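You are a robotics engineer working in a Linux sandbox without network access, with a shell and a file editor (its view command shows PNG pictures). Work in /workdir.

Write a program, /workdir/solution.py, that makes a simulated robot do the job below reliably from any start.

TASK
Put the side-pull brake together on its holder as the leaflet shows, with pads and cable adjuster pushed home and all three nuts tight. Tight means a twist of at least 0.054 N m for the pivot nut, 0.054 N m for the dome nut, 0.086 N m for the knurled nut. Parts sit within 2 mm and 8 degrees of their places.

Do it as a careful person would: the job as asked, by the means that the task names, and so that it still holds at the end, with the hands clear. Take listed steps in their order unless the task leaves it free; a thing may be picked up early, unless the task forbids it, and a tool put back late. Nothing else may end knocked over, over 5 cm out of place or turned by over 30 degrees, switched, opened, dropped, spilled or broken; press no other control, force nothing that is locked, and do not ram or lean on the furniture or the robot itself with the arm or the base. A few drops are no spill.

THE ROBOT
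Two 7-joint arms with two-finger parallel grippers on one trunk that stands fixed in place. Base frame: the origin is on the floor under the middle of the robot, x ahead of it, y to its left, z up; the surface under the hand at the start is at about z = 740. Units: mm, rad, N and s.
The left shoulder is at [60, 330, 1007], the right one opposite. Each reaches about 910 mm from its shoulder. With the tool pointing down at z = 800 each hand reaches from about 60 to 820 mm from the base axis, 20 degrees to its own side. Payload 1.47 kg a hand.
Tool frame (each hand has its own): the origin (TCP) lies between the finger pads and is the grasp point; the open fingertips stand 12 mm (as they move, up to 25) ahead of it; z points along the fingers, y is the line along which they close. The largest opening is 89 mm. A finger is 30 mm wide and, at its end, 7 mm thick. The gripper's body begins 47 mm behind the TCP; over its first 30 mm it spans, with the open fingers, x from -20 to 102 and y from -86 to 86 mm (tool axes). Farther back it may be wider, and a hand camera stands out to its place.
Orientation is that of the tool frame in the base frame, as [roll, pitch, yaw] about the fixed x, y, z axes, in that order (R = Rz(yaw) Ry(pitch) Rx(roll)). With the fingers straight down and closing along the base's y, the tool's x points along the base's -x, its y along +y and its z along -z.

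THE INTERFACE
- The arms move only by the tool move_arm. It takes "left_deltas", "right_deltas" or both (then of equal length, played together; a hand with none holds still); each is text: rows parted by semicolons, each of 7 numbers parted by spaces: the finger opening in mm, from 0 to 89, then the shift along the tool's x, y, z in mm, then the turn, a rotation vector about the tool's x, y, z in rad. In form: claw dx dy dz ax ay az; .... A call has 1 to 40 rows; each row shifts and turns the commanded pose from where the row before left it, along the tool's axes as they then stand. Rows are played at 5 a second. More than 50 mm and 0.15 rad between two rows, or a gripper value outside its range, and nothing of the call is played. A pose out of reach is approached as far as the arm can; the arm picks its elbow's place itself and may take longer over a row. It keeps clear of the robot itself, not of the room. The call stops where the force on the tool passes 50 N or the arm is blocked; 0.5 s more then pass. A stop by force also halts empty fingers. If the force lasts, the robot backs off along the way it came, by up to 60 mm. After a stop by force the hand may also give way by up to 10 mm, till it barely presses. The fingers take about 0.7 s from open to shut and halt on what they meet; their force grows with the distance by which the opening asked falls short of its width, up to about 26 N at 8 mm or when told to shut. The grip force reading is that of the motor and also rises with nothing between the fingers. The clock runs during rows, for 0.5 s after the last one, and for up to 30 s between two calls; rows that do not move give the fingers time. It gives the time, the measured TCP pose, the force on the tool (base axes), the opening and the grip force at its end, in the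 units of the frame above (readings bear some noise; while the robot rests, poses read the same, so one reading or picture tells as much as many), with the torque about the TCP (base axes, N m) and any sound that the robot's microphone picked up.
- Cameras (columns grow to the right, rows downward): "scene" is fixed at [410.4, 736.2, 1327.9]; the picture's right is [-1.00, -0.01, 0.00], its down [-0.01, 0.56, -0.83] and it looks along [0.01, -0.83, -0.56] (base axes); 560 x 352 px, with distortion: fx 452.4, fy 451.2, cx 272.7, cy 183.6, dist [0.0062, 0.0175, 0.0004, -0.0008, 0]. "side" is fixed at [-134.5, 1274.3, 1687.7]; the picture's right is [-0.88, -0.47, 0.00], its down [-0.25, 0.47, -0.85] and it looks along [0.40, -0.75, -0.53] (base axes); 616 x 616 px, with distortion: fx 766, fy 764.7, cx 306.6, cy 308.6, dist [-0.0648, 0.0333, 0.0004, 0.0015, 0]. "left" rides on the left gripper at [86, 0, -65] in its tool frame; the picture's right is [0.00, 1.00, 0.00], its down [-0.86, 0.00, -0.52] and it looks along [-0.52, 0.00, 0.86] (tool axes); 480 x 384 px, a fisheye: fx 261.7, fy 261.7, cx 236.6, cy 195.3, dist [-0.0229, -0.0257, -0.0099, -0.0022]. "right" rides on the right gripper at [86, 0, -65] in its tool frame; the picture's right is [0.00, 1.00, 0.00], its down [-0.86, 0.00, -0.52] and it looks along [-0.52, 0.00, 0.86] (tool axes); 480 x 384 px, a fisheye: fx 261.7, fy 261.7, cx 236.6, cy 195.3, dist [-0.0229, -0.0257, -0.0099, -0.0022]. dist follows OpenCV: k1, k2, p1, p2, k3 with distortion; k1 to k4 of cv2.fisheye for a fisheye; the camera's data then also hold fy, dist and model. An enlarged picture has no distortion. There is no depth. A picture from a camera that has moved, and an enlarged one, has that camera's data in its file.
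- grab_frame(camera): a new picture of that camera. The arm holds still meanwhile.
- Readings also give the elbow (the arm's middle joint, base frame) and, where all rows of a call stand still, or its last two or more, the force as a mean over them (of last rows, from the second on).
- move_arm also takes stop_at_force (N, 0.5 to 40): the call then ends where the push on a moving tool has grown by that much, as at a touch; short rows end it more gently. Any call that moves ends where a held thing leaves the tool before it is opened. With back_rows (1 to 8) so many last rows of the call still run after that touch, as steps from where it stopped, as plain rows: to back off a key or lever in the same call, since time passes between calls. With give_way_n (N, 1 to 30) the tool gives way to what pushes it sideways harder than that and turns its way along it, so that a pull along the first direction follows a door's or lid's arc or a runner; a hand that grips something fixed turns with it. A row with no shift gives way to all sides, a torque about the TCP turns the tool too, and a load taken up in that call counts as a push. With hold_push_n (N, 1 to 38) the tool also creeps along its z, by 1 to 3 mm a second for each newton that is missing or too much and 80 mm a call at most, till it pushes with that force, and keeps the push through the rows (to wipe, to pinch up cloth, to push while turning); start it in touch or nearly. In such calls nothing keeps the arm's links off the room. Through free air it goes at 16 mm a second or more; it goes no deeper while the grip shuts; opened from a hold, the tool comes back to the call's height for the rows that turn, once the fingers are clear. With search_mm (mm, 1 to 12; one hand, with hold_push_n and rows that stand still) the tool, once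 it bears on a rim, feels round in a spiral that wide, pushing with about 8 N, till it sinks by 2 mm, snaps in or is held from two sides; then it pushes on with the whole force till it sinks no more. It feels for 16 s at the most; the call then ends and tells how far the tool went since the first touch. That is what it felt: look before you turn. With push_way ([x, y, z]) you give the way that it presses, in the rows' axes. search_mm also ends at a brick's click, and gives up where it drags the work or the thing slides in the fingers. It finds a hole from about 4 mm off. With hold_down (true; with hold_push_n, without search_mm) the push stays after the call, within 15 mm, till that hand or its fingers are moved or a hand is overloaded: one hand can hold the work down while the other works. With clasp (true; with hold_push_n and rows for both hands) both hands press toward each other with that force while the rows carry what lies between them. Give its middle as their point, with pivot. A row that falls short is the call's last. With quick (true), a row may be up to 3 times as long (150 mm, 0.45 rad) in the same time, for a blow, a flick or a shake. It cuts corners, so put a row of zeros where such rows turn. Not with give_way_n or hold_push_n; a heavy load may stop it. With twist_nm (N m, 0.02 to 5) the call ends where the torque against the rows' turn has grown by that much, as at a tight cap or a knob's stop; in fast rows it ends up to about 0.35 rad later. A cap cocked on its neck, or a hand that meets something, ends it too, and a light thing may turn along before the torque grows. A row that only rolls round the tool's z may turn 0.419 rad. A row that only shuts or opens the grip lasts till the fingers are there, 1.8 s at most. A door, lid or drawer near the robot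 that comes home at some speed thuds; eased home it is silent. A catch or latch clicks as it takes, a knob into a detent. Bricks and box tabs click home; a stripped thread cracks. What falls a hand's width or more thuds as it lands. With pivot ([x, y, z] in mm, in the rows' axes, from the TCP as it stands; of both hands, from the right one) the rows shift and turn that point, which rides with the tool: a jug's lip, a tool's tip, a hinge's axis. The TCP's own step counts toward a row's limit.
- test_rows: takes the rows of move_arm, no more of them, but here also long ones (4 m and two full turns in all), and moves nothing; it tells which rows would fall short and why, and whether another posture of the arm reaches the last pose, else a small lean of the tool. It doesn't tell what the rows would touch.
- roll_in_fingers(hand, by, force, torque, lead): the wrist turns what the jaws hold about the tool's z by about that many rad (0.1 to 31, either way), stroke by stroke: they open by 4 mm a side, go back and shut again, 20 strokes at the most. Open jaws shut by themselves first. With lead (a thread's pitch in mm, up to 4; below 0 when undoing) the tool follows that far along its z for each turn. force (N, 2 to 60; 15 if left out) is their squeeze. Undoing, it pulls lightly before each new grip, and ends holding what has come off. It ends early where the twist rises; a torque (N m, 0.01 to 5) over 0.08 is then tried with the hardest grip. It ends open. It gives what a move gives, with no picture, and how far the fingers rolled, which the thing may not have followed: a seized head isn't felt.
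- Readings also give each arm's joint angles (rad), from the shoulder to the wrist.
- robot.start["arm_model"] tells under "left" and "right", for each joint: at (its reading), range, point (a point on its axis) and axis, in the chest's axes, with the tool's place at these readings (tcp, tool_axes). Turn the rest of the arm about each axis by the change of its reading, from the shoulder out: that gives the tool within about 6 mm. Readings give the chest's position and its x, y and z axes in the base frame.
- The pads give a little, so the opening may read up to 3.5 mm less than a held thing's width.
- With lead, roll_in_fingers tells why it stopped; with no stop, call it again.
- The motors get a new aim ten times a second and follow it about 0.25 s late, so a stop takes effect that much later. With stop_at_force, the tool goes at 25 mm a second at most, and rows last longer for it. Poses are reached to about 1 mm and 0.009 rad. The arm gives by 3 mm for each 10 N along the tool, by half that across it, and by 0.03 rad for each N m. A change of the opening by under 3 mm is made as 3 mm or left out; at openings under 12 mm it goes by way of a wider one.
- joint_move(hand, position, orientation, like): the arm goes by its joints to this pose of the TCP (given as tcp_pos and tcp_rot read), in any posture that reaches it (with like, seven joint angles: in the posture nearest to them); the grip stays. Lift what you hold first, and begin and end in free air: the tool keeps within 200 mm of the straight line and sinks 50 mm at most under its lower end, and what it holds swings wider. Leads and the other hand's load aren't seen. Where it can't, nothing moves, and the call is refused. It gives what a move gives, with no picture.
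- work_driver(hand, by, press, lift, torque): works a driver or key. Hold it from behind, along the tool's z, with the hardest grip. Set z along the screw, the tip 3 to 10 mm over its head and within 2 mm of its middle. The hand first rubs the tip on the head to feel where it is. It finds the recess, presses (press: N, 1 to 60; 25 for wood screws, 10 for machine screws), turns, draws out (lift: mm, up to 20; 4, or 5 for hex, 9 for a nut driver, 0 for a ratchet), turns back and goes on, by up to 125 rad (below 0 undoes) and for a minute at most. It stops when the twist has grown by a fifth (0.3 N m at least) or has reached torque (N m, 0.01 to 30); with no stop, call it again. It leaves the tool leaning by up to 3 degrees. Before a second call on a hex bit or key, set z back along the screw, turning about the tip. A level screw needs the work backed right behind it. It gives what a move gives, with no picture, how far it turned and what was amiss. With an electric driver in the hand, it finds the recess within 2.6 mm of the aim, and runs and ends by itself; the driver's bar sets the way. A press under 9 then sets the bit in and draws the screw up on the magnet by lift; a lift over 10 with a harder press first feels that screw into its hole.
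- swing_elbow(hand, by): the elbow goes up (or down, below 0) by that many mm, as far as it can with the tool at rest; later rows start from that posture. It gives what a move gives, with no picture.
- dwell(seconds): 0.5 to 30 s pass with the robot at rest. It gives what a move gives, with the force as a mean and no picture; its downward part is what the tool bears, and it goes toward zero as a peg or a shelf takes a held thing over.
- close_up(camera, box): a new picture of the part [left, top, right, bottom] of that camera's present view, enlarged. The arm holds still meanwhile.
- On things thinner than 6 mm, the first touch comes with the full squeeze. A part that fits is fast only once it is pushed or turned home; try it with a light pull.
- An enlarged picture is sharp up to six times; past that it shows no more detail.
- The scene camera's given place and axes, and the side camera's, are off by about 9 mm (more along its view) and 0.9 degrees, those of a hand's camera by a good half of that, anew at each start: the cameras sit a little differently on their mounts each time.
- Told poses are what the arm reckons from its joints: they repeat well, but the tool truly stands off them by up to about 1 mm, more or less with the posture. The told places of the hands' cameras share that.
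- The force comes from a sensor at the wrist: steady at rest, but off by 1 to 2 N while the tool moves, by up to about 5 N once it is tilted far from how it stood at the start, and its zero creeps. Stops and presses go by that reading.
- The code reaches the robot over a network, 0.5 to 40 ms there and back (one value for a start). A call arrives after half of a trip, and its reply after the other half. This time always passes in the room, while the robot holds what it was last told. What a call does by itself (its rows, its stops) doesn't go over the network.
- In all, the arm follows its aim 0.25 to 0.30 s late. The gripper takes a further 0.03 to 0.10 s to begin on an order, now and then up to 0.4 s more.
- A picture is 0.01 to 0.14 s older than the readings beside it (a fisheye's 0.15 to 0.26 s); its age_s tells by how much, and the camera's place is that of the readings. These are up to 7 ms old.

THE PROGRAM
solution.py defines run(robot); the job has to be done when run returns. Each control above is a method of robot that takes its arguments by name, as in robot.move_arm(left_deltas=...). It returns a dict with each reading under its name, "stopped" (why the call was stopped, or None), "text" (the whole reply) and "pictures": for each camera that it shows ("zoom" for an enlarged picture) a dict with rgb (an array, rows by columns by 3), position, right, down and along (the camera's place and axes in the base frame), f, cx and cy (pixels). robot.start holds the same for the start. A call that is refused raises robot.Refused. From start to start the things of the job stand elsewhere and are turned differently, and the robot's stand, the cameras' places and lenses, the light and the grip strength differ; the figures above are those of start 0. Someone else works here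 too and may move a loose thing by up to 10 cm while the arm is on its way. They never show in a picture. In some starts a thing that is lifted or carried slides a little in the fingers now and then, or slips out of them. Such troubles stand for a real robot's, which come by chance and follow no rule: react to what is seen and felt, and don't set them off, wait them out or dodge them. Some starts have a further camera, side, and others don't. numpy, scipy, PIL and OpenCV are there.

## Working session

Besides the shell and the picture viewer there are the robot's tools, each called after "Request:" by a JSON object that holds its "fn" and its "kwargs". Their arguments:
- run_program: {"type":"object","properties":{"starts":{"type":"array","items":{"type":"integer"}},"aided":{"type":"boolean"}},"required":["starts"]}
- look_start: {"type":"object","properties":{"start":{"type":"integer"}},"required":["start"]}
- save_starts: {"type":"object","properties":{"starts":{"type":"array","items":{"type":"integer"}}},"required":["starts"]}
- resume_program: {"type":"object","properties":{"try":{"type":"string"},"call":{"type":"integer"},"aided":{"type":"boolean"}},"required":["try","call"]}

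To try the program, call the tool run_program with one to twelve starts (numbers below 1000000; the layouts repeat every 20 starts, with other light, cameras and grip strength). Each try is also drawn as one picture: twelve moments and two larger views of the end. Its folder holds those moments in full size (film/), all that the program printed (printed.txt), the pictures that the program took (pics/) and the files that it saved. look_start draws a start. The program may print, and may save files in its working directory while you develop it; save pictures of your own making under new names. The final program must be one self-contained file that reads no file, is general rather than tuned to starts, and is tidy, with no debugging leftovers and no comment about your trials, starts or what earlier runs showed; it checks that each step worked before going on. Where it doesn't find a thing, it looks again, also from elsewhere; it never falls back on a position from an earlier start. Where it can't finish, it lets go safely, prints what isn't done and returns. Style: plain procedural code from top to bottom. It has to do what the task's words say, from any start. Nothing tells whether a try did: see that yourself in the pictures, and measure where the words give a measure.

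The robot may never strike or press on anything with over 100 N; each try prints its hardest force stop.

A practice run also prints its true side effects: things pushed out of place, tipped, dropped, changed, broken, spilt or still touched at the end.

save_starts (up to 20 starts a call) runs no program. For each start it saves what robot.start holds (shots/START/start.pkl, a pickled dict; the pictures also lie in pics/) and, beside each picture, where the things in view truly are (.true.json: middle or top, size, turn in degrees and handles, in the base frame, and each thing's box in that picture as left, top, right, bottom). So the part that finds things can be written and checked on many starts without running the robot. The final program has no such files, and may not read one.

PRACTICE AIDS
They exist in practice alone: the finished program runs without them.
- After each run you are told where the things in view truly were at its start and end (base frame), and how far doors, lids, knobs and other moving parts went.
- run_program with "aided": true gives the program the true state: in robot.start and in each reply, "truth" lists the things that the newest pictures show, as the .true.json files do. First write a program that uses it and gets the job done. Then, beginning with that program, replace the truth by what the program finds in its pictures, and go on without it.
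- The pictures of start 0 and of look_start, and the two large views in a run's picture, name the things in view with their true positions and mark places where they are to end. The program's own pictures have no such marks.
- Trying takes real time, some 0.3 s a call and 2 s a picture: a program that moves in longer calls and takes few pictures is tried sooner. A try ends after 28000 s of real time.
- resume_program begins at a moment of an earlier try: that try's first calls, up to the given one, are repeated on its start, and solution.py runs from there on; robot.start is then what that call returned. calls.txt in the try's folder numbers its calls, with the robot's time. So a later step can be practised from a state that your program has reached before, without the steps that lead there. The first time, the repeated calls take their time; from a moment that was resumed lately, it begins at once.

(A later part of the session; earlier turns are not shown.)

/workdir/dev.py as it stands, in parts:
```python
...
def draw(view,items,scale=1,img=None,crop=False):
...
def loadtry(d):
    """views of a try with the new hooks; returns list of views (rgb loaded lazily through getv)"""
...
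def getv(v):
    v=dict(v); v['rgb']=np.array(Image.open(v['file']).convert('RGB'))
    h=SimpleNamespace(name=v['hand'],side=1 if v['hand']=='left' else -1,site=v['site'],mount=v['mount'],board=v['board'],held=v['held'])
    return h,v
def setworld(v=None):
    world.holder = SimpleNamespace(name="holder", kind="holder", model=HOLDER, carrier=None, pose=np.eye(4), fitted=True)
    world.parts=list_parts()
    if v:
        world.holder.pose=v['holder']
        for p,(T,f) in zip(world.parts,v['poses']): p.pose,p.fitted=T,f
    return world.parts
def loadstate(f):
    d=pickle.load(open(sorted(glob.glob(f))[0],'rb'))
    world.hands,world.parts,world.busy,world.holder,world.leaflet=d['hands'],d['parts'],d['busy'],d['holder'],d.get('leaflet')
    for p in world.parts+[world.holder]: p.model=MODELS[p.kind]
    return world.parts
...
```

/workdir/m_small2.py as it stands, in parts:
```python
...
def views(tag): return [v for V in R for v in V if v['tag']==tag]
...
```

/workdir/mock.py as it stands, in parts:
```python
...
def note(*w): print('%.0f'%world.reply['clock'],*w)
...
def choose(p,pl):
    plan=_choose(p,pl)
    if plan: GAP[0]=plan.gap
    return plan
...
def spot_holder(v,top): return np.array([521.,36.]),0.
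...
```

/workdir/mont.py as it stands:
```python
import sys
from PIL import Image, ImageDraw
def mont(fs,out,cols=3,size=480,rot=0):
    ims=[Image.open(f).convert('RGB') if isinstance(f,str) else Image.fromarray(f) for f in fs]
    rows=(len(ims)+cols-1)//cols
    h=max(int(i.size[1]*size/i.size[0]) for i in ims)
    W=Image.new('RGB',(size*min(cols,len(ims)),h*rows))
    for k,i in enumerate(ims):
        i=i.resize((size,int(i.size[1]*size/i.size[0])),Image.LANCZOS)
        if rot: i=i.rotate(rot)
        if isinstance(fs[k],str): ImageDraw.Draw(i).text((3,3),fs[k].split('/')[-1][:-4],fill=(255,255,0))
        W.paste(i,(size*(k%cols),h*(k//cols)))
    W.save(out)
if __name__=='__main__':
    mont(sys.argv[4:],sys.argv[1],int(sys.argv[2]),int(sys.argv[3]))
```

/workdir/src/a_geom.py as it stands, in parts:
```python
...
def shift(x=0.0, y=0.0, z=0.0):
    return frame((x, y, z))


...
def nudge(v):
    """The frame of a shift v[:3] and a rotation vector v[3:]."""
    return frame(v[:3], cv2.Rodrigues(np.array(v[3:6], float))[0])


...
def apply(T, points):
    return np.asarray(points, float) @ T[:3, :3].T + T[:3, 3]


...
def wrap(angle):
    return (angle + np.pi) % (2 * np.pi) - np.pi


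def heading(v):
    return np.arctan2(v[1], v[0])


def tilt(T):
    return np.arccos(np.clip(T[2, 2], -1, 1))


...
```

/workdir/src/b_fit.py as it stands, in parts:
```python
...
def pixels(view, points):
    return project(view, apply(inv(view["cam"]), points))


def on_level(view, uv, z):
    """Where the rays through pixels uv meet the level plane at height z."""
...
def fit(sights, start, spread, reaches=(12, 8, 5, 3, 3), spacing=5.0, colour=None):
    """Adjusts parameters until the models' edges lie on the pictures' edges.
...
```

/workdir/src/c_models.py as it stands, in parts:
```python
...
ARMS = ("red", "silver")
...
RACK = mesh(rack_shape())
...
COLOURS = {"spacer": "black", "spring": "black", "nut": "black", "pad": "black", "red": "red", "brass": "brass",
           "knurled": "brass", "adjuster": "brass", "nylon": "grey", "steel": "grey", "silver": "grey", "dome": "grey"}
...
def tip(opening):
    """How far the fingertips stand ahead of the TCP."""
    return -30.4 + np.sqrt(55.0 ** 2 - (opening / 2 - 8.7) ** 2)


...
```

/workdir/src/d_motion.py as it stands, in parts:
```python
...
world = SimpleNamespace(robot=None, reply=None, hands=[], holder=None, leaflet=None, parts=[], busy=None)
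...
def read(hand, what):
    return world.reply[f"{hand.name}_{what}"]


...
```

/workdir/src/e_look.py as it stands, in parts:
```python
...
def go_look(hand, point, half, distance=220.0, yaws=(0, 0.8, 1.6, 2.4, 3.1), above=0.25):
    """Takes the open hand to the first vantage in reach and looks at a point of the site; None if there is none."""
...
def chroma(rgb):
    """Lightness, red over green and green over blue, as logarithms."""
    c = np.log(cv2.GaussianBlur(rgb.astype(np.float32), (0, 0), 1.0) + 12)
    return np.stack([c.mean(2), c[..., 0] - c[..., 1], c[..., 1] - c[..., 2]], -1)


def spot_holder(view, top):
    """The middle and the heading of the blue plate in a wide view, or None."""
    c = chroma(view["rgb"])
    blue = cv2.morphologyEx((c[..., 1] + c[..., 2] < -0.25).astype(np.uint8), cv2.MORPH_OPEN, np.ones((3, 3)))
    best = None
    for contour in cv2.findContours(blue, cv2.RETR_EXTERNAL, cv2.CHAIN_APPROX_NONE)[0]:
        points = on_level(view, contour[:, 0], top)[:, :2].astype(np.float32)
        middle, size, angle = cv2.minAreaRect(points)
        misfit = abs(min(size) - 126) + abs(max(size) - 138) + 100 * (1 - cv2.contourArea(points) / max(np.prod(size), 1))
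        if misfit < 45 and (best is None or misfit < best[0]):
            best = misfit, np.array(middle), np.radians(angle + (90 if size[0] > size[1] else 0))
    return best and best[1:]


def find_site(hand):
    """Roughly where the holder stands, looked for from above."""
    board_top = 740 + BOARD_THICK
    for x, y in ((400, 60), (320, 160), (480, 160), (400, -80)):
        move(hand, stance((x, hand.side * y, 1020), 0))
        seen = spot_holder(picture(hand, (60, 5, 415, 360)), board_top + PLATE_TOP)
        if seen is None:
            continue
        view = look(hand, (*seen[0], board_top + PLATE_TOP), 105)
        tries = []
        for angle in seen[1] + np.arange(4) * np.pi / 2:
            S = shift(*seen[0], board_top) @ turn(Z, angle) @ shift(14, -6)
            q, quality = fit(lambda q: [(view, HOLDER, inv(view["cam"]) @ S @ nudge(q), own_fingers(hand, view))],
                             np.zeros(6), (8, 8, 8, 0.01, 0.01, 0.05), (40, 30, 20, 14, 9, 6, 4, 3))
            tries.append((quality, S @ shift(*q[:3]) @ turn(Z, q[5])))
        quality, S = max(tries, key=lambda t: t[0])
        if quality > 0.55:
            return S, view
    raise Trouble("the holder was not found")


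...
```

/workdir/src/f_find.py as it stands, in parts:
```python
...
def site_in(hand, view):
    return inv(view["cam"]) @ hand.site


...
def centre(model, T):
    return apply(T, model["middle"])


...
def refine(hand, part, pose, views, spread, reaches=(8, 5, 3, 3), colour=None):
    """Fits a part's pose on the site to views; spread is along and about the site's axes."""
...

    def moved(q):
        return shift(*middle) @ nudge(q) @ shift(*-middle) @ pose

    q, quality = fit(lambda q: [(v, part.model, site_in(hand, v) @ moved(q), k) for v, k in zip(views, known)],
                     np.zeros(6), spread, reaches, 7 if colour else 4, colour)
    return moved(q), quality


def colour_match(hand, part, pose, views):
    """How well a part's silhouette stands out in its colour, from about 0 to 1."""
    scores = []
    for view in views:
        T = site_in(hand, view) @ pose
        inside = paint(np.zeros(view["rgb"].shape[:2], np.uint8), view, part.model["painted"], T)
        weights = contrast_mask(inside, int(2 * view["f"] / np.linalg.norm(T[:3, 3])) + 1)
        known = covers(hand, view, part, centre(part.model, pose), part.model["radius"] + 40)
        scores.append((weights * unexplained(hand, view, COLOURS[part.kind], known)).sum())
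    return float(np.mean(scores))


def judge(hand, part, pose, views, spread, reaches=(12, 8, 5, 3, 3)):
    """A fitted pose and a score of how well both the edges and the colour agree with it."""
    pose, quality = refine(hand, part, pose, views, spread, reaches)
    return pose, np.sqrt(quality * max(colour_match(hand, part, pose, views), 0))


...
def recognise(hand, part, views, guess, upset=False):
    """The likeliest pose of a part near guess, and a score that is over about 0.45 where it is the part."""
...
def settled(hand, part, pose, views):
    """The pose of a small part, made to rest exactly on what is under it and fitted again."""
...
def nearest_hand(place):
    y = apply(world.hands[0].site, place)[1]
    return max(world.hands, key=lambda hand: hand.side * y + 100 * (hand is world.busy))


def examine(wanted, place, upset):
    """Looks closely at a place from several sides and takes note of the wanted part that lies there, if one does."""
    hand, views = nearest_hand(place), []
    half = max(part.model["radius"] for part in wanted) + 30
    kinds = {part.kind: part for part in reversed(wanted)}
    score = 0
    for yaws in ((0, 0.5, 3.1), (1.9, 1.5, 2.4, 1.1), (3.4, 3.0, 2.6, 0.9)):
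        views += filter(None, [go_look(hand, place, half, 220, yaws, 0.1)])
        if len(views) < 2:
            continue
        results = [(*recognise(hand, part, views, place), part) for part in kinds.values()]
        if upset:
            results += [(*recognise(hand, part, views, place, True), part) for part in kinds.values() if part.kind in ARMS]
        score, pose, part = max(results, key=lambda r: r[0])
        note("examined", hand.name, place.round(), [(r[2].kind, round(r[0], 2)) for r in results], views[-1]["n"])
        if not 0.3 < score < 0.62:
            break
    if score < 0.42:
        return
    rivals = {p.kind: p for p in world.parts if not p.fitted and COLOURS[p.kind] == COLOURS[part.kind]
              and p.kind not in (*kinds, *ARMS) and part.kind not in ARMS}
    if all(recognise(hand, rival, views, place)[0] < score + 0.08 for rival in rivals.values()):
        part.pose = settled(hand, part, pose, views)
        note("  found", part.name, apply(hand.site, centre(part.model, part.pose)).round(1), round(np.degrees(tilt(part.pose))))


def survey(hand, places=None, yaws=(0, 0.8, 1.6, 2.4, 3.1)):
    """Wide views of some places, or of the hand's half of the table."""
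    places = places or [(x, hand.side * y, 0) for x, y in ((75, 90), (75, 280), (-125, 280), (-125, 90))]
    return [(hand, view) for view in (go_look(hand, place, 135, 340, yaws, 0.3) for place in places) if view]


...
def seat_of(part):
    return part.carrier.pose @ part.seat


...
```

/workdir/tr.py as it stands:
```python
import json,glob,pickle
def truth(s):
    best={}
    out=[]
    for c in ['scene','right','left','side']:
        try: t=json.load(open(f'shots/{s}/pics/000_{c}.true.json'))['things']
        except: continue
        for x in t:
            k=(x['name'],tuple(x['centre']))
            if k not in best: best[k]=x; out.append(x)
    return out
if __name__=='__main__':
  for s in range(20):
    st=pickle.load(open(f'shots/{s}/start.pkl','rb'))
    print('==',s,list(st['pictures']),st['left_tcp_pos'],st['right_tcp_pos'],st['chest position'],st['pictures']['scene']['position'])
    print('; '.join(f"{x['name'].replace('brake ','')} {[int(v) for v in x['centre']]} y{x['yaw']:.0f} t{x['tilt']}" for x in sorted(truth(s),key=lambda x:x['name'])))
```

```bash
cd /workdir && python3 - <<'E'
import re
p='src/f_find.py'; s=open(p).read()
old=s[s.index('    def moved(q):\n        return shift(*middle) @ nudge(q)'):s.index('def colour_match')]
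new='''    def moved(q):
        return shift(*middle) @ nudge(q) @ shift(*-middle) @ pose

    def sights(q):
        return [(v, part.model, shift(*error) @ site_in(hand, v) @ moved(q), k)
                for v, k, error in zip(views, known, [(0, 0), *q[6:].reshape(-1, 2)])]

    # Each further view is from another posture of the arm, with a small error of its own.
    spread = np.r_[spread, [0.6, 0.6] * (len(views) - 1)]
    q, quality = fit(sights, 0 * spread, spread, reaches, 7 if colour else 4, colour)
    return moved(q), quality


'''
s=s.replace(old,new)
s=s.replace("return pose, np.sqrt(quality * max(colour_match(hand, part, pose, views), 0))","return pose, np.cbrt(quality ** 2 * max(colour_match(hand, part, pose, views), 0))")
open(p,'w').write(s)
E
cat > t21.py <<'E'
exec(open('dev.py').read())
from tr import truth
import re,time
N={'spacer':'pivot spacer','red':'red brake arm','silver':'silver brake arm','pad':'brake pad','knurled':'knurled nut'}
R={}
for d in sorted(glob.glob('runs/029*')+glob.glob('runs/030*')+['runs/027_start30'])[int(sys.argv[1])::2]:
    s=int(d.split('start')[1]); T=truth(s%20); V=loadtry(d); prev=None
    for m in re.finditer(r'examined (\w+) \[(.*?)\] \[(.*)\] (\d+)',open(d+'/log.txt').read()):
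        place=np.array(m[2].split(),float); n=int(m[4]); kinds=re.findall(r"'(\w+)'",m[3])
        k=3 if prev is not None and prev==(n-1,m[2]) else 2; prev=(n,m[2])
        if n>130: continue
        P=setworld(V[n]); world.leaflet=None; hv=[getv(V[i]) for i in range(n-k+1,n+1)]; h=hv[0][0]; views=[v for _,v in hv]
        for kind in set(kinds):
            part=[p for p in P if p.kind==kind][-1]; t0=time.time()
            score,pose=recognise(h,part,views,place)
            if pose is None: continue
            pose=settled(h,part,pose,views); c=apply(h.site,centre(part.model,pose))
            dist=min(np.linalg.norm(c-t['centre']) for t in T if t['name']==N[kind])
            print(kind,'TRUE' if dist<8 else 'false','%.2f'%score,s,n,k,'%.1f'%dist,'t%.0f'%np.degrees(tilt(pose)),'%.1fs'%(time.time()-t0),flush=True)
E
(python3 t21.py 0 > m0.txt &  python3 t21.py 1 > m1.txt; wait); cat m0.txt m1.txt | sort | awk '{k=$1" "$2; if(k!=p) printf "\n%s:",k; p=k; if($2=="TRUE") printf " %s(%s,%s,%s)",$3,$4,$7,$8; else printf " %s",$3}'; cat m0.txt m1.txt | awk '{print $1,$NF}' | sort -k2 -n | tail -3
```

```text
knurled TRUE: 0.80(49,2.2,t0) 0.82(46,1.6,t0) 0.83(40,1.1,t0) 0.83(48,1.8,t0) 0.84(52,1.8,t0) 0.84(53,0.8,t0) 0.85(56,1.3,t0) 0.86(41,0.8,t0) 0.86(43,2.0,t0) 0.88(30,1.0,t0) 0.88(44,1.2,t0) 0.88(58,1.3,t0) 0.88(59,2.1,t0) 0.89(42,1.6,t0) 0.89(55,2.0,t0) 0.90(45,0.9,t0) 0.90(51,1.7,t0) 0.91(47,1.3,t0)
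pad TRUE: 0.56(51,1.0,t90) 0.58(51,1.1,t90) 0.60(47,2.8,t90) 0.69(56,1.5,t0) 0.72(43,0.5,t0) 0.73(56,1.4,t0) 0.73(58,1.3,t0) 0.74(40,2.1,t0) 0.76(47,1.4,t90) 0.77(52,1.3,t0) 0.78(56,1.0,t0) 0.79(42,1.2,t0) 0.79(48,1.5,t0) 0.80(45,1.0,t0) 0.80(53,1.2,t0) 0.82(41,0.7,t0) 0.82(48,1.8,t0) 0.83(46,1.5,t0) 0.84(42,1.4,t0) 0.84(55,2.3,t0) 0.85(44,1.6,t0) 0.85(46,0.5,t0) 0.86(30,0.8,t0) 0.86(47,1.2,t0) 0.87(40,1.4,t0) 0.87(43,1.8,t0) 0.87(49,2.0,t0) 0.87(59,1.7,t0) 0.89(41,0.9,t0) 0.89(44,1.3,t0) 0.89(49,2.0,t0) 0.89(52,1.7,t0) 0.89(55,1.7,t0) 0.89(59,1.7,t0) 0.90(30,1.2,t0) 0.90(51,1.6,t0) 0.90(53,0.5,t0) 0.90(58,1.2,t0) 0.91(45,1.3,t0)
pad false: 0.17 0.18 0.18 0.19 0.19 0.19 0.22 0.24 0.24 0.25 0.25 0.27 0.28 0.33
red TRUE: 0.69(40,1.0,t7) 0.69(41,0.8,t16) 0.69(45,1.1,t16) 0.69(48,2.6,t28) 0.69(55,1.3,t13) 0.70(42,2.2,t16) 0.70(44,1.5,t0) 0.71(46,1.3,t16) 0.71(49,2.2,t0) 0.71(51,1.1,t17) 0.71(58,2.0,t16) 0.72(47,1.5,t7) 0.72(53,1.2,t16) 0.73(30,1.1,t16) 0.73(43,1.3,t0) 0.73(59,2.3,t16) 0.74(52,1.5,t0) 0.74(56,1.0,t15)
silver TRUE: 0.62(48,1.0,t22) 0.63(40,1.0,t1) 0.63(48,1.1,t22) 0.64(45,1.0,t28) 0.67(44,1.4,t31) 0.67(53,1.1,t23) 0.67(58,1.2,t16) 0.68(55,1.7,t23) 0.69(49,1.3,t23) 0.69(56,0.8,t14) 0.69(59,2.0,t23) 0.70(41,0.8,t23) 0.70(43,2.0,t23) 0.70(51,1.0,t14) 0.71(30,1.2,t14) 0.71(46,0.7,t22) 0.72(52,2.0,t14) 0.73(42,1.9,t14) 0.74(47,2.2,t30)
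spacer TRUE: 0.30(30,1.0,t0) 0.32(30,3.4,t0) 0.34(30,0.8,t0) 0.36(59,4.7,t46) 0.39(43,5.8,t48) 0.40(30,0.8,t0) 0.50(30,0.8,t0) 0.53(30,1.0,t0) 0.54(30,1.2,t0) 0.58(30,0.8,t0) 0.58(40,2.1,t0) 0.59(52,1.5,t90) 0.59(52,1.5,t90) 0.63(43,1.1,t0) 0.63(59,0.6,t0) 0.64(51,1.3,t90) 0.65(40,3.0,t0) 0.67(46,0.4,t0) 0.67(47,1.6,t90) 0.68(51,1.3,t90) 0.69(55,1.6,t90) 0.72(42,1.6,t0) 0.72(53,1.0,t0) 0.73(48,0.7,t0) 0.75(44,1.1,t0) 0.75(56,1.5,t0) 0.76(41,1.1,t0) 0.76(45,1.4,t52) 0.77(49,1.3,t0) 0.80(58,1.2,t0)
spacer false: 0.14 0.14 0.15 0.16 0.17 0.17 0.18 0.18 0.18 0.19 0.19 0.20 0.20 0.22 0.22 0.23 0.24 0.24 0.26 0.26 0.29 0.29 0.29 0.30 0.30 0.31 0.31 0.31 0.31 0.32 0.32 0.33 0.33 0.33 0.34 0.35 0.35 0.36 0.36 0.37 0.37 0.37 0.37 0.37 0.39 0.42silver 2.8s
red 2.9s
silver 3.5s
```

```bash
cd /workdir && cat > t20.py <<'E'
exec(open('dev.py').read())
ims=[]
for d,idx,place in (('029_start43',(30,31,32),(114,125,5)),('030_start59',(40,41,42),(116,191,5)),('027_start30',(39,40,41),(110,240,5))):
    V=loadtry('runs/'+d); P=setworld(V[idx[-1]]); hv=[getv(V[i]) for i in idx]; h=hv[0][0]; views=[v for _,v in hv]
    for k in (2,3):
        sc,pose=recognise(h,P[0],views[:k],np.array(place,float)); print(d,k,round(sc,2),centre(P[0].model,pose),np.degrees(tilt(pose)))
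        for v in views:
            im=draw(v,[(P[0].model,site_in(h,v)@pose)],1,crop=True); ims.append(np.clip(cv2.resize(im,(300,300)).astype(int)*2,0,255).astype(np.uint8))
    for v in views:
        p2,q=refine(h,P[0],shift(*place[:2],-9),[v],(5,5,1e-3,1e-5,1e-5,1e-5),(40,30,20,14,10,7,5,3,3)); print('   single',p2[:3,3],round(q,2),v['tool'][:3,3])
mont(ims,'pics/a.png',6,300)
E
python3 t20.py
```

```text
029_start43 2 0.63 [117.05 121.14  -4.06] 1.054331194538966
029_start43 3 0.39 [117.85 121.08   1.21] 46.73047142356113
   single [111.69 121.84  -9.  ] 0.26 [696.65  50.82 878.23]
   single [111.62 120.96  -9.  ] 0.19 [704.79  52.27 877.8 ]
   single [112.01 125.63  -9.  ] 0.24 [701.23  59.92 876.6 ]
030_start59 2 0.63 [119.59 189.15  -4.85] 1.2473811968342114
030_start59 3 0.36 [118.74 189.21  -3.12] 44.17113186980986
   single [116.03 189.27  -9.  ] 0.29 [643.11  68.88 883.4 ]
   single [113.04 190.08  -9.  ] 0.18 [655.03  61.36 883.87]
   single [114.95 190.45  -9.  ] 0.18 [660.49  73.71 883.74]
027_start30 2 0.58 [114.67 239.43  -4.1 ] 1.4285597995680275
027_start30 3 0.4 [115.37 239.52  -5.7 ] 2.8503143753071574
   single [111.64 239.49  -9.  ] 0.33 [542.98 266.56 888.2 ]
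   single [107.96 237.53  -9.  ] 0.2 [547.28 268.5  888.51]
   single [114.49 238.96  -9.  ] 0.85 [546.53 272.16 888.36]
```

View /workdir/pics/a.png

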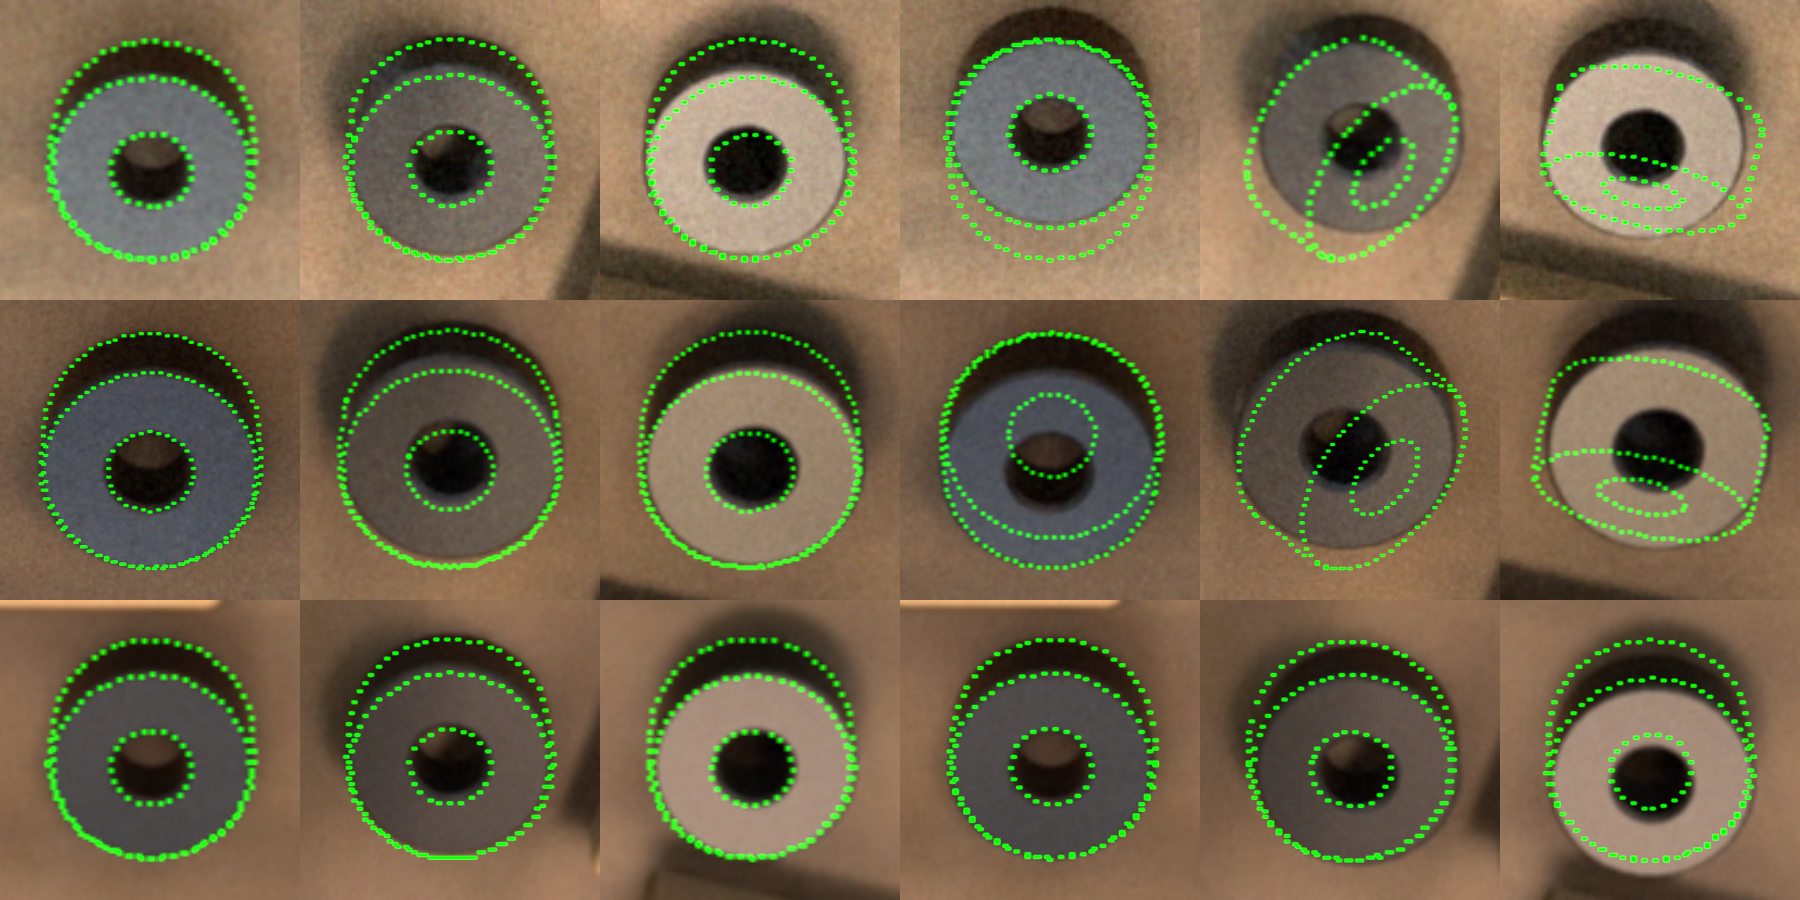

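```bash
cd /workdir && python3 - <<'E'
p='src/f_find.py'; s=open(p).read()
old=s[s.index('def examine('):s.index('def survey(')]
new='''def examine(wanted, place, upset):
    """Looks closely at a place from several sides and takes note of the wanted part that lies there, if one does."""
    hand, views, results = nearest_hand(place), [], [(0.0, None, None, None)]
    half = max(part.model["radius"] for part in wanted) + 30
    kinds = {part.kind: part for part in reversed(wanted)}
    for yaws in ((0, 0.5, 3.1), (1.9, 1.5, 2.4, 1.1), (3.4, 3.0, 2.6, 0.9)):
        if view := go_look(hand, place, half, 220, yaws, 0.1):
            results += [(*recognise(hand, part, [other, view], place, rare), part, [other, view]) for other in views
                        for part in kinds.values() for rare in {False, upset and part.kind in ARMS}]
            views.append(view)
            note("examined", hand.name, place.round(), [(r[2].kind, round(r[0], 2)) for r in results[1:]], view["n"])
        score, pose, part, pair = max(results, key=lambda r: r[0])
        if len(views) > 1 and not 0.26 < score < 0.58:
            break
    if score < 0.45:
        return
    rivals = {p.kind: p for p in world.parts if not p.fitted and COLOURS[p.kind] == COLOURS[part.kind]
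              and p.kind not in (*kinds, *ARMS) and part.kind not in ARMS}
    if all(recognise(hand, rival, pair, place)[0] < score + 0.08 for rival in rivals.values()):
        part.pose = settled(hand, part, pose, pair)
        note("  found", part.name, apply(hand.site, centre(part.model, part.pose)).round(1), round(np.degrees(tilt(part.pose))))


'''
s=s.replace(old,new)
open(p,'w').write(s)
E
cat > t22.py <<'E'
exec(open('dev.py').read())
import re
out=[]
for d in sorted(glob.glob('runs/029*')+glob.glob('runs/030*')+glob.glob('runs/027*')):
    V=loadtry(d)
    for i,v in enumerate(V[:30]):
        if abs(v['told'][2,3]-1085)<12 and v['f']<400 and abs(v['told'][1,0])>0.99:
            h,v=getv(v); r=spot_holder(v,767)
            S=[w['site'] for w in V if w['site'] is not None][-1]; m=apply(S,(-14,6,0))[:2]
            uv=pixels(v,np.r_[m,767]); 
            print(d[5:],i,uv.round(),v['rgb'].shape[0],'MISS' if r is None else '%.1f %.0f'%(np.linalg.norm(r[0]-m),np.degrees(wrap(4*(r[1]-heading(S[:,0])))/4)))
E
python3 t22.py | awk '{printf "%s; ", $0} END{print ""}'
```

```text
027_start25 0 [260. 281.] 480 12.0 -0; 027_start25 13 [199. 281.] 480 9.1 -0; 027_start27 0 [258. 299.] 480 3.1 0; 027_start27 13 [202. 300.] 480 4.5 -0; 027_start30 0 [291. 233.] 480 MISS; 027_start30 1 [335. 272.] 480 MISS; 027_start30 2 [364. 182.] 480 MISS; 027_start30 3 [212. 233.] 480 MISS; 027_start30 4 [291. 233.] 480 MISS; 027_start30 5 [335. 272.] 480 MISS; 027_start30 6 [364. 182.] 480 MISS; 027_start30 7 [211. 232.] 480 MISS; 027_start30 8 [292. 232.] 480 MISS; 027_start30 9 [336. 272.] 480 2.3 0; 027_start30 22 [224. 233.] 480 5.2 0; 027_start31 0 [261. 259.] 480 2.3 -0; 027_start31 13 [197. 258.] 480 7.1 -0; 027_start32 0 [260. 280.] 480 7.7 0; 027_start32 13 [200. 281.] 480 3.5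 0; 027_start33 0 [288. 259.] 480 6.5 1; 027_start33 13 [224. 258.] 480 3.4 -1; 029_start40 0 [284. 281.] 480 6.1 0; 029_start40 13 [225. 281.] 480 8.0 0; 029_start41 0 [209. 259.] 480 5.7 -0; 029_start41 13 [145. 259.] 480 9.9 -0; 029_start42 0 [284. 281.] 480 2.3 0; 029_start42 13 [224. 280.] 480 12.1 -0; 029_start43 0 [234. 300.] 480 9.1 -0; 029_start43 13 [179. 299.] 480 8.1 -0; 029_start44 0 [259. 281.] 480 10.3 0; 029_start44 13 [200. 281.] 480 1.6 0; 029_start45 0 [259. 281.] 480 4.5 -0; 029_start45 13 [200. 280.] 480 11.8 -0; 029_start46 0 [261. 259.] 480 4.3 -0; 029_start46 13 [198. 260.] 480 11.5 0; 029_start47 0 [258. 300.] 480 6.8 0; 029_start47 13 [203. 301.] 480 15.9 0; 029_start48 0 [207. 233.] 480 3.1 -1; 029_start48 13 [138. 233.] 480 9.6 0; 029_start49 0 [235. 281.] 480 5.7 0; 029_start49 13 [177. 282.] 480 12.5 -0; 030_start50 0 [292. 233.] 480 5.3 -0; 030_start50 13 [223. 233.] 480 2.5 -0; 030_start50 17 [223. 233.] 480 3.0 -0; 030_start50 21 [223. 234.] 480 3.4 -0; 030_start51 0 [261. 259.] 480 4.5 0; 030_start51 13 [197. 258.] 480 MISS; 030_start51 14 [155. 293.] 480 MISS; 030_start51 15 [135. 217.] 480 MISS; 030_start51 16 [273. 259.] 480 MISS; 030_start51 17 [198. 259.] 480 MISS; 030_start51 18 [155. 293.] 480 MISS; 030_start51 19 [133. 216.] 480 7.2 -0; 030_start52 0 [260. 281.] 480 2.1 -1; 030_start52 13 [201. 281.] 480 3.6 -0; 030_start53 0 [287. 259.] 480 6.2 -0; 030_start53 13 [225. 259.] 480 11.1 0; 030_start54 0 [261. 259.] 480 5.8 -0; 030_start54 13 [198. 258.] 480 4.7 -0; 030_start54 15 [198. 258.] 480 4.5 -0; 030_start54 17 [198. 258.] 480 4.6 -0; 030_start55 0 [287. 259.] 480 6.3 -0; 030_start55 13 [224. 259.] 480 11.3 -0; 030_start56 0 [209. 258.] 480 1.9 0; 030_start56 13 [145. 258.] 480 7.8 -0; 030_start57 0 [291. 233.] 480 5.1 0; 030_start57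 13 [222. 233.] 480 5.4 -0; 030_start57 17 [222. 233.] 480 5.2 0; 030_start57 21 [223. 233.] 480 4.6 -0; 030_start58 0 [287. 259.] 480 9.3 -0; 030_start58 13 [224. 257.] 480 5.4 -0; 030_start59 0 [210. 280.] 480 5.5 -0; 030_start59 13 [152. 280.] 480 6.0 -0; 030_start59 21 [153. 280.] 480 7.5 1; 
```

```bash
cd /workdir && python3 - <<'E'
p='src/e_look.py'; s=open(p).read()
old=s[s.index('def spot_holder('):s.index('def find_site(')]
new='''def spot_holder(view, top):
    """The middle and the heading of the blue plate in a wide view, or None."""
    warmth, best = chroma(view["rgb"])[..., 1:].sum(2), None
    for level in np.arange(-0.7, 0.25, 0.1):
        blue = cv2.morphologyEx((warmth < level).astype(np.uint8), cv2.MORPH_OPEN, np.ones((3, 3)))
        for contour in cv2.findContours(blue, cv2.RETR_EXTERNAL, cv2.CHAIN_APPROX_NONE)[0]:
            points = on_level(view, contour[:, 0], top)[:, :2].astype(np.float32)
            middle, size, angle = cv2.minAreaRect(points)
            filled = cv2.contourArea(points) / max(np.prod(size), 1)
            misfit = abs(min(size) - 126) + abs(max(size) - 138) + 100 * (1 - filled)
            if misfit < 65 and (best is None or misfit < best[0]):
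                best = misfit, np.array(middle), np.radians(angle + (90 if size[0] > size[1] else 0))
    return best and best[1:]


'''
s=s.replace(old,new)
open(p,'w').write(s)
E
python3 t22.py | awk '{print $(NF-1),$NF,$1,$2}' | sort -n | (head -3; echo; tail -8)
```

```text
0.5 0 027_start32 13
0.9 0 029_start44 13
1.4 0 027_start30 2
```

```bash
cd /workdir && python3 t22.py > m0.txt; grep -c . m0.txt; grep MISS m0.txt; awk '{print $(NF-1),$NF,$1,$2}' m0.txt | sort -n | tail -6
```

```text
74
10.8 -0 029_start42 13
11.0 0 030_start53 13
11.8 -0 030_start51 18
11.9 0 029_start49 13
12.9 -0 030_start51 14
15.5 0 029_start47 13
```

```bash
cd /workdir && cat > t23.py <<'E'
exec(open('dev.py').read())
reachable=lambda *a:True; take_turn=lambda h:setattr(world,'busy',h)
def note(*w): pass
ks=[int(k) for k in sys.argv[1].split(',')]
for d in sorted(glob.glob(sys.argv[2] if len(sys.argv)>2 else 'runs/0[23][90]_start*'),key=lambda d:int(d.split('start')[1])%20):
    if not glob.glob(d+'/state_00*'): continue
    P=loadstate(d+'/state_00*'); out=[]
    for k,p in enumerate(P):
        if k in ks and p.pose is not None:
            plan=choose(p,fitting_plans); t='F'
            if not plan: plan=choose(p,turning_plans); t='T'
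            if plan:
                G=plan.grip; tipp=apply(G,(0,0,tip(plan.gap)))
                out.append(f"{p.kind[:3]} t{np.degrees(tilt(p.pose)):.0f} {t}{plan.cost:.0f} {plan.hand.name[0]} o{plan.opening-plan.gap:.0f} g{tipp[0]:.0f},{tipp[1]:.0f} s{np.degrees(np.arccos(-G[2,2]-1e-9)):.0f}")
            else: out.append(p.kind+' NONE')
        p.pose=seat_of(p); p.fitted=True
    print(int(d.split('start')[1])%20,' | '.join(out),flush=True)
E
python3 t23.py 0,3,5,9,10,13
```

```text
0 spa t0 F1 l o8 g0,0 s0 | red t7 F4 r o8 g-8,-16 s0 | sil t1 F1 r o8 g-14,23 s0 | pad t0 F3 l o8 g0,0 s0 | pad t0 F2 r o8 g0,0 s0 | knu t0 F1 l o8 g0,0 s0
1 spa t0 F1 l o8 g0,0 s0 | red t16 F5 r o8 g-14,-23 s0 | sil t23 F2 r o8 g-14,23 s0 | pad t0 F2 r o8 g0,0 s0 | pad t0 F3 l o8 g0,0 s0 | knu t0 F1 r o8 g0,0 s0
2 spa t0 F1 l o8 g0,0 s0 | red t16 T8 r o4 g-18,-28 s15 | sil t14 F4 r o8 g-14,23 s0 | pad t0 F3 l o8 g0,0 s0 | pad t0 F2 l o8 g0,0 s0 | knu t0 F0 l o8 g0,0 s0
3 red t0 F1 r o8 g0,0 s0 | sil t23 F2 r o8 g-14,23 s0 | pad t0 F2 r o8 g0,0 s0 | pad t0 F3 l o8 g0,0 s0 | knu t0 F1 r o8 g0,0 s0
4 spa t0 F1 l o8 g0,0 s0 | red t1 F1 r o8 g0,0 s0 | sil t31 F3 r o8 g-14,23 s0 | pad t0 F2 r o8 g0,0 s0 | pad t0 F2 l o8 g0,0 s0 | knu t0 F0 l o8 g0,0 s0
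5 spa t52 F9 l o8 g6,-0 s0 | red t16 F9 r o8 g2,29 s12 | sil t28 F3 r o8 g-18,27 s0 | pad t0 F3 l o8 g0,0 s0 | pad t0 F2 r o8 g0,0 s0 | knu t0 F0 r o8 g0,0 s0
6 spa t0 F4 l o8 g6,-10 s0 | red t16 F7 r o8 g-13,-23 s7 | sil t22 F2 r o8 g-14,23 s0 | pad t0 F2 r o8 g0,0 s0 | pad t0 F2 l o8 g0,0 s0 | knu t0 F1 r o8 g0,0 s0
7 spa t90 T9 l o8 g6,-0 s45 | red t7 F7 r o8 g-13,-23 s7 | sil t31 F4 r o8 g-18,27 s0 | pad t90 T23 l o4 g-0,-4 s60 | pad t0 F2 l o8 g0,0 s0 | knu t0 F1 r o8 g0,0 s0
8 spa t0 F1 l o8 g0,0 s0 | red t28 F6 r o8 g-14,-23 s0 | sil t23 F2 r o8 g-14,23 s0 | pad t0 F2 r o8 g0,0 s0 | pad t0 F2 r o8 g0,0 s0 | knu t0 F0 r o8 g0,0 s0
9 spa t0 F1 l o8 g0,0 s0 | red t0 F1 r o8 g0,0 s0 | sil t23 F3 r o8 g-14,23 s0 | pad t0 F2 r o8 g0,0 s0 | pad t0 F2 r o8 g0,0 s0 | knu t0 F0 r o8 g0,0 s0
11 spa t90 T8 l o8 g3,-0 s45 | red t17 T2 r o8 g-4,-14 s15 | sil t14 F4 r o8 g-14,23 s0 | pad t90 T38 l o4 g0,4 s60 | pad t0 F2 l o8 g0,0 s0 | knu t0 F1 r o8 g0,0 s0
12 spa t90 T9 r o8 g1,-0 s60 | red t1 F1 r o8 g0,0 s0 | sil t14 F4 r o8 g-14,23 s0 | pad t0 F2 r o8 g0,0 s0 | pad t0 F3 l o8 g0,0 s0 | knu t0 F1 r o8 g0,0 s0
13 spa t0 F1 l o8 g0,0 s0 | red t15 F10 r o8 g2,29 s12 | sil t22 T3 r o8 g-28,33 s15 | pad t0 F2 l o8 g0,0 s0 | pad t0 F2 l o8 g0,0 s0 | knu t0 F0 l o8 g0,0 s0
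15 spa t88 T8 l o8 g6,-0 s45 | red t13 F4 r o8 g1,29 s0 | sil t23 F2 r o8 g-14,23 s0 | pad t0 F2 r o8 g0,0 s0 | pad t0 F2 l o8 g0,0 s0 | knu t0 F0 l o8 g0,0 s0
16 spa t0 F0 r o8 g0,0 s0 | red t15 F47 l o8 g1,-0 s12 | sil t14 F2 r o8 g-14,23 s0 | pad t0 F2 r o8 g0,0 s0 | pad t0 F3 l o8 g0,0 s0 | knu t0 F1 r o8 g0,0 s0
18 spa t0 F1 l o8 g0,0 s0 | red t16 F9 r o4 g-13,-23 s7 | sil t16 F2 r o8 g-14,23 s0 | pad t0 F2 l o8 g0,0 s0 | pad t0 F2 l o8 g0,0 s0 | knu t0 F0 l o8 g0,0 s0
19 red t16 F9 r o8 g-14,-23 s0 | sil t23 F2 r o8 g-14,23 s0 | pad t0 F2 r o8 g0,0 s0 | pad t0 F2 r o8 g0,0 s0 | knu t0 F0 r o8 g0,0 s0
```

```bash
cd /workdir && cat > t24.py <<'E'
exec(open('dev.py').read())
import re
ims=[]
for d,k in (('029_start42',3),('030_start51',3),('030_start53',3),('030_start56',3),('029_start45',3),('030_start53',5)):
    d='runs/'+d; V=loadtry(d); P=loadstate(d+'/state_00*'); L=open(d+'/log.txt').read()
    n=int(re.findall(r'\] (\d+)\n\d+   found '+P[k].name,L)[0])
    print(d,P[k].pose[:3,3],np.degrees(Rotation.from_matrix(P[k].pose[:3,:3]).as_euler('xyz')))
    for i in (n-1,n):
        h,v=getv(V[i]); C=site_in(h,v)
        ims.append(cv2.resize(draw(v,[(P[k].model,C@P[k].pose),(RACK,C,[(P[k].model,C@P[k].pose)])]),(450,450),interpolation=cv2.INTER_AREA))
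mont(ims,'pics/a.png',4,450)
E
python3 t24.py
```

```text
runs/029_start42 [  76.61 -161.57    1.94] [-2.4  15.73 64.9 ]
runs/030_start51 [  84.27 -149.42    2.47] [-1.88 17.14 31.19]
runs/030_start53 [  43.44 -210.32    2.99] [ -1.75  15.11 119.22]
runs/030_start56 [  31.93 -196.88    2.02] [ -3.54  14.84 165.85]
runs/029_start45 [  44.28 -237.35    1.73] [-10.3   11.79 178.5 ]
runs/030_start53 [ -23.11 -156.99    3.35] [12.59 18.52  1.38]
```

View /workdir/pics/a.png

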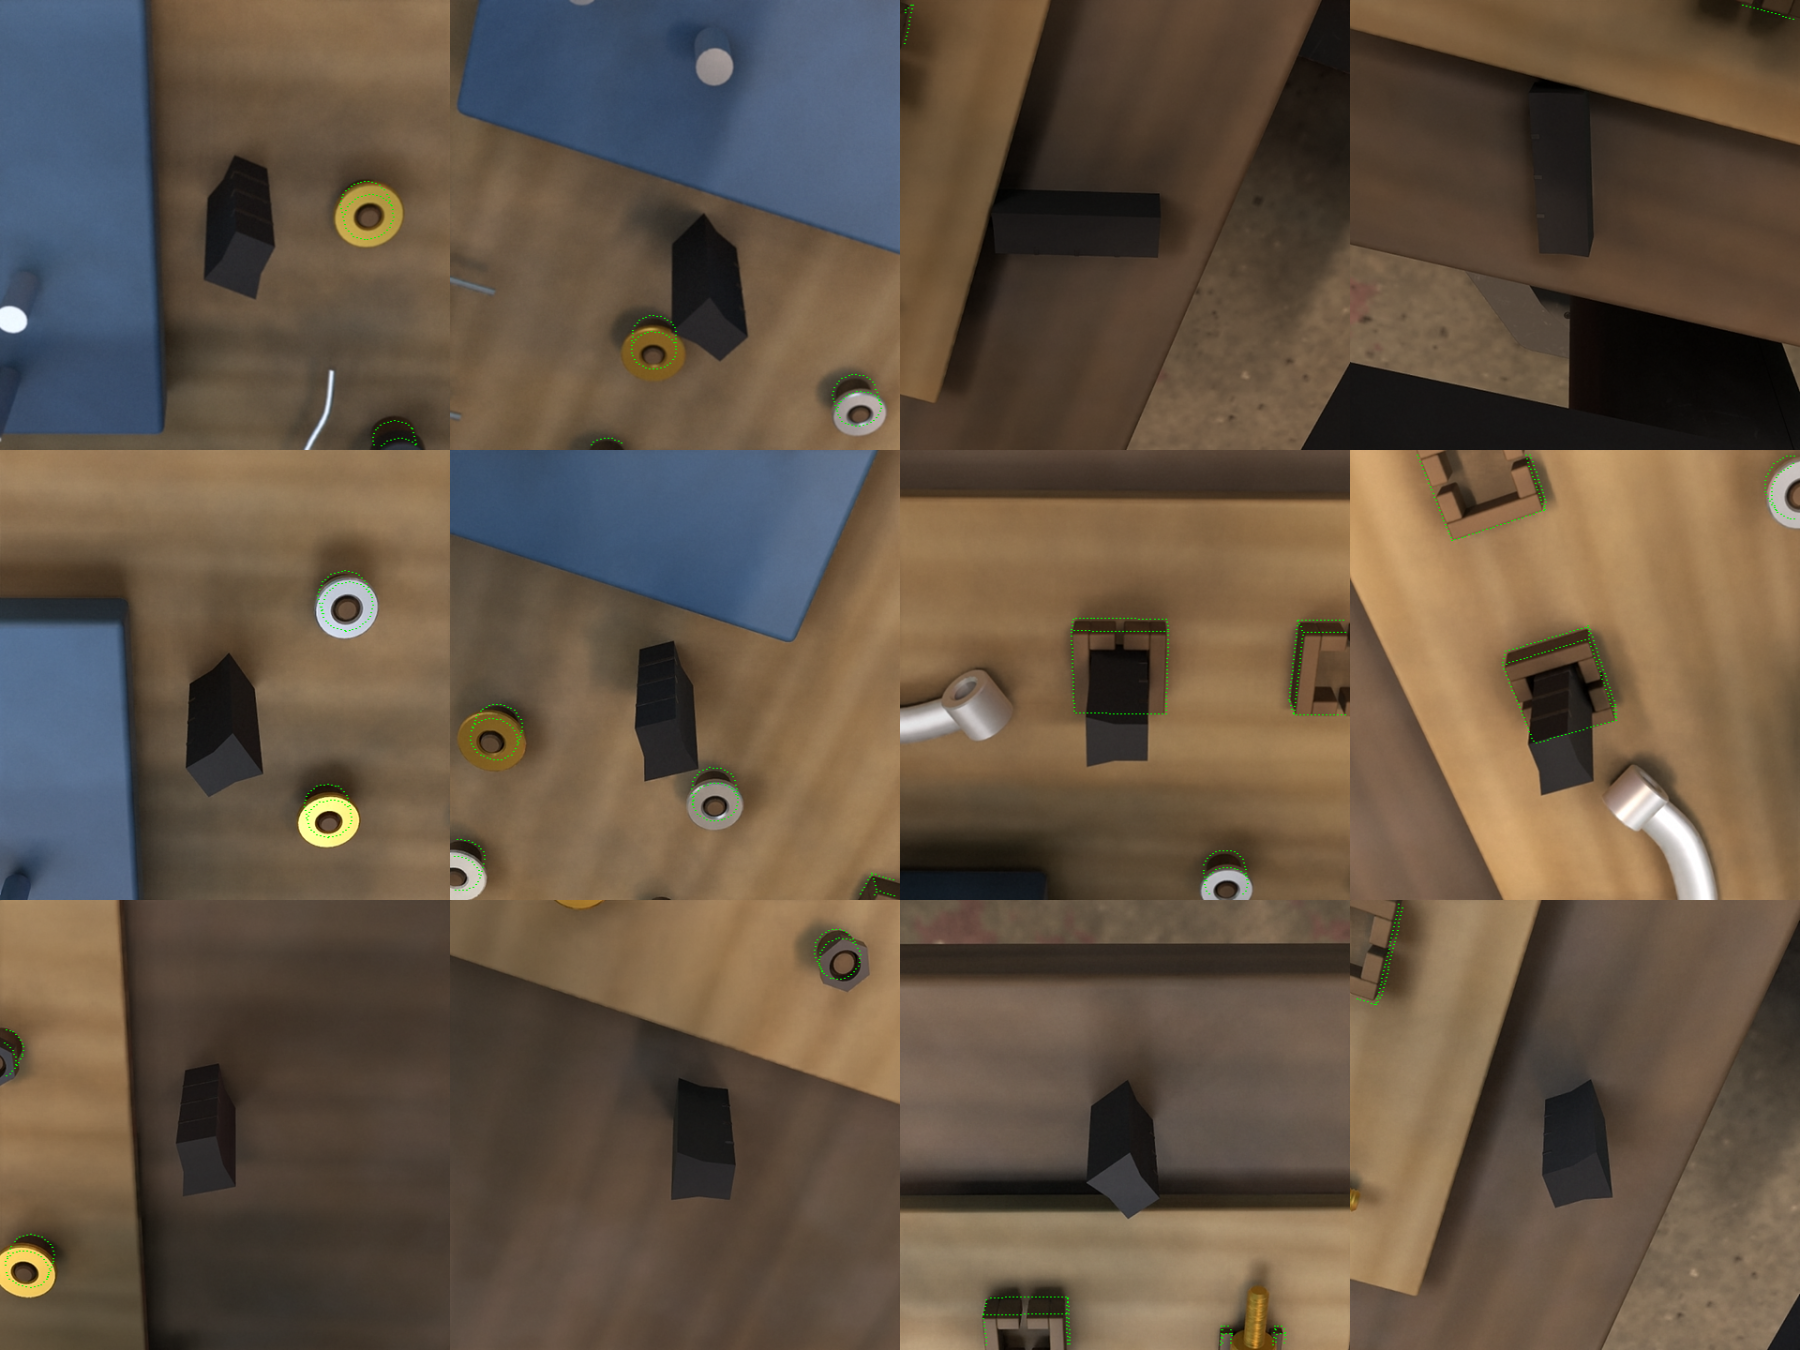

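```bash
cd /workdir && sed -i "s/P\[k\].name,L)/P[k].name+r' \\\\[',L)/; s/(450,450)/(400,400)/; s/,4,450/,4,400/" t24.py && python3 t24.py > /dev/null
```

```text
(no output)
```

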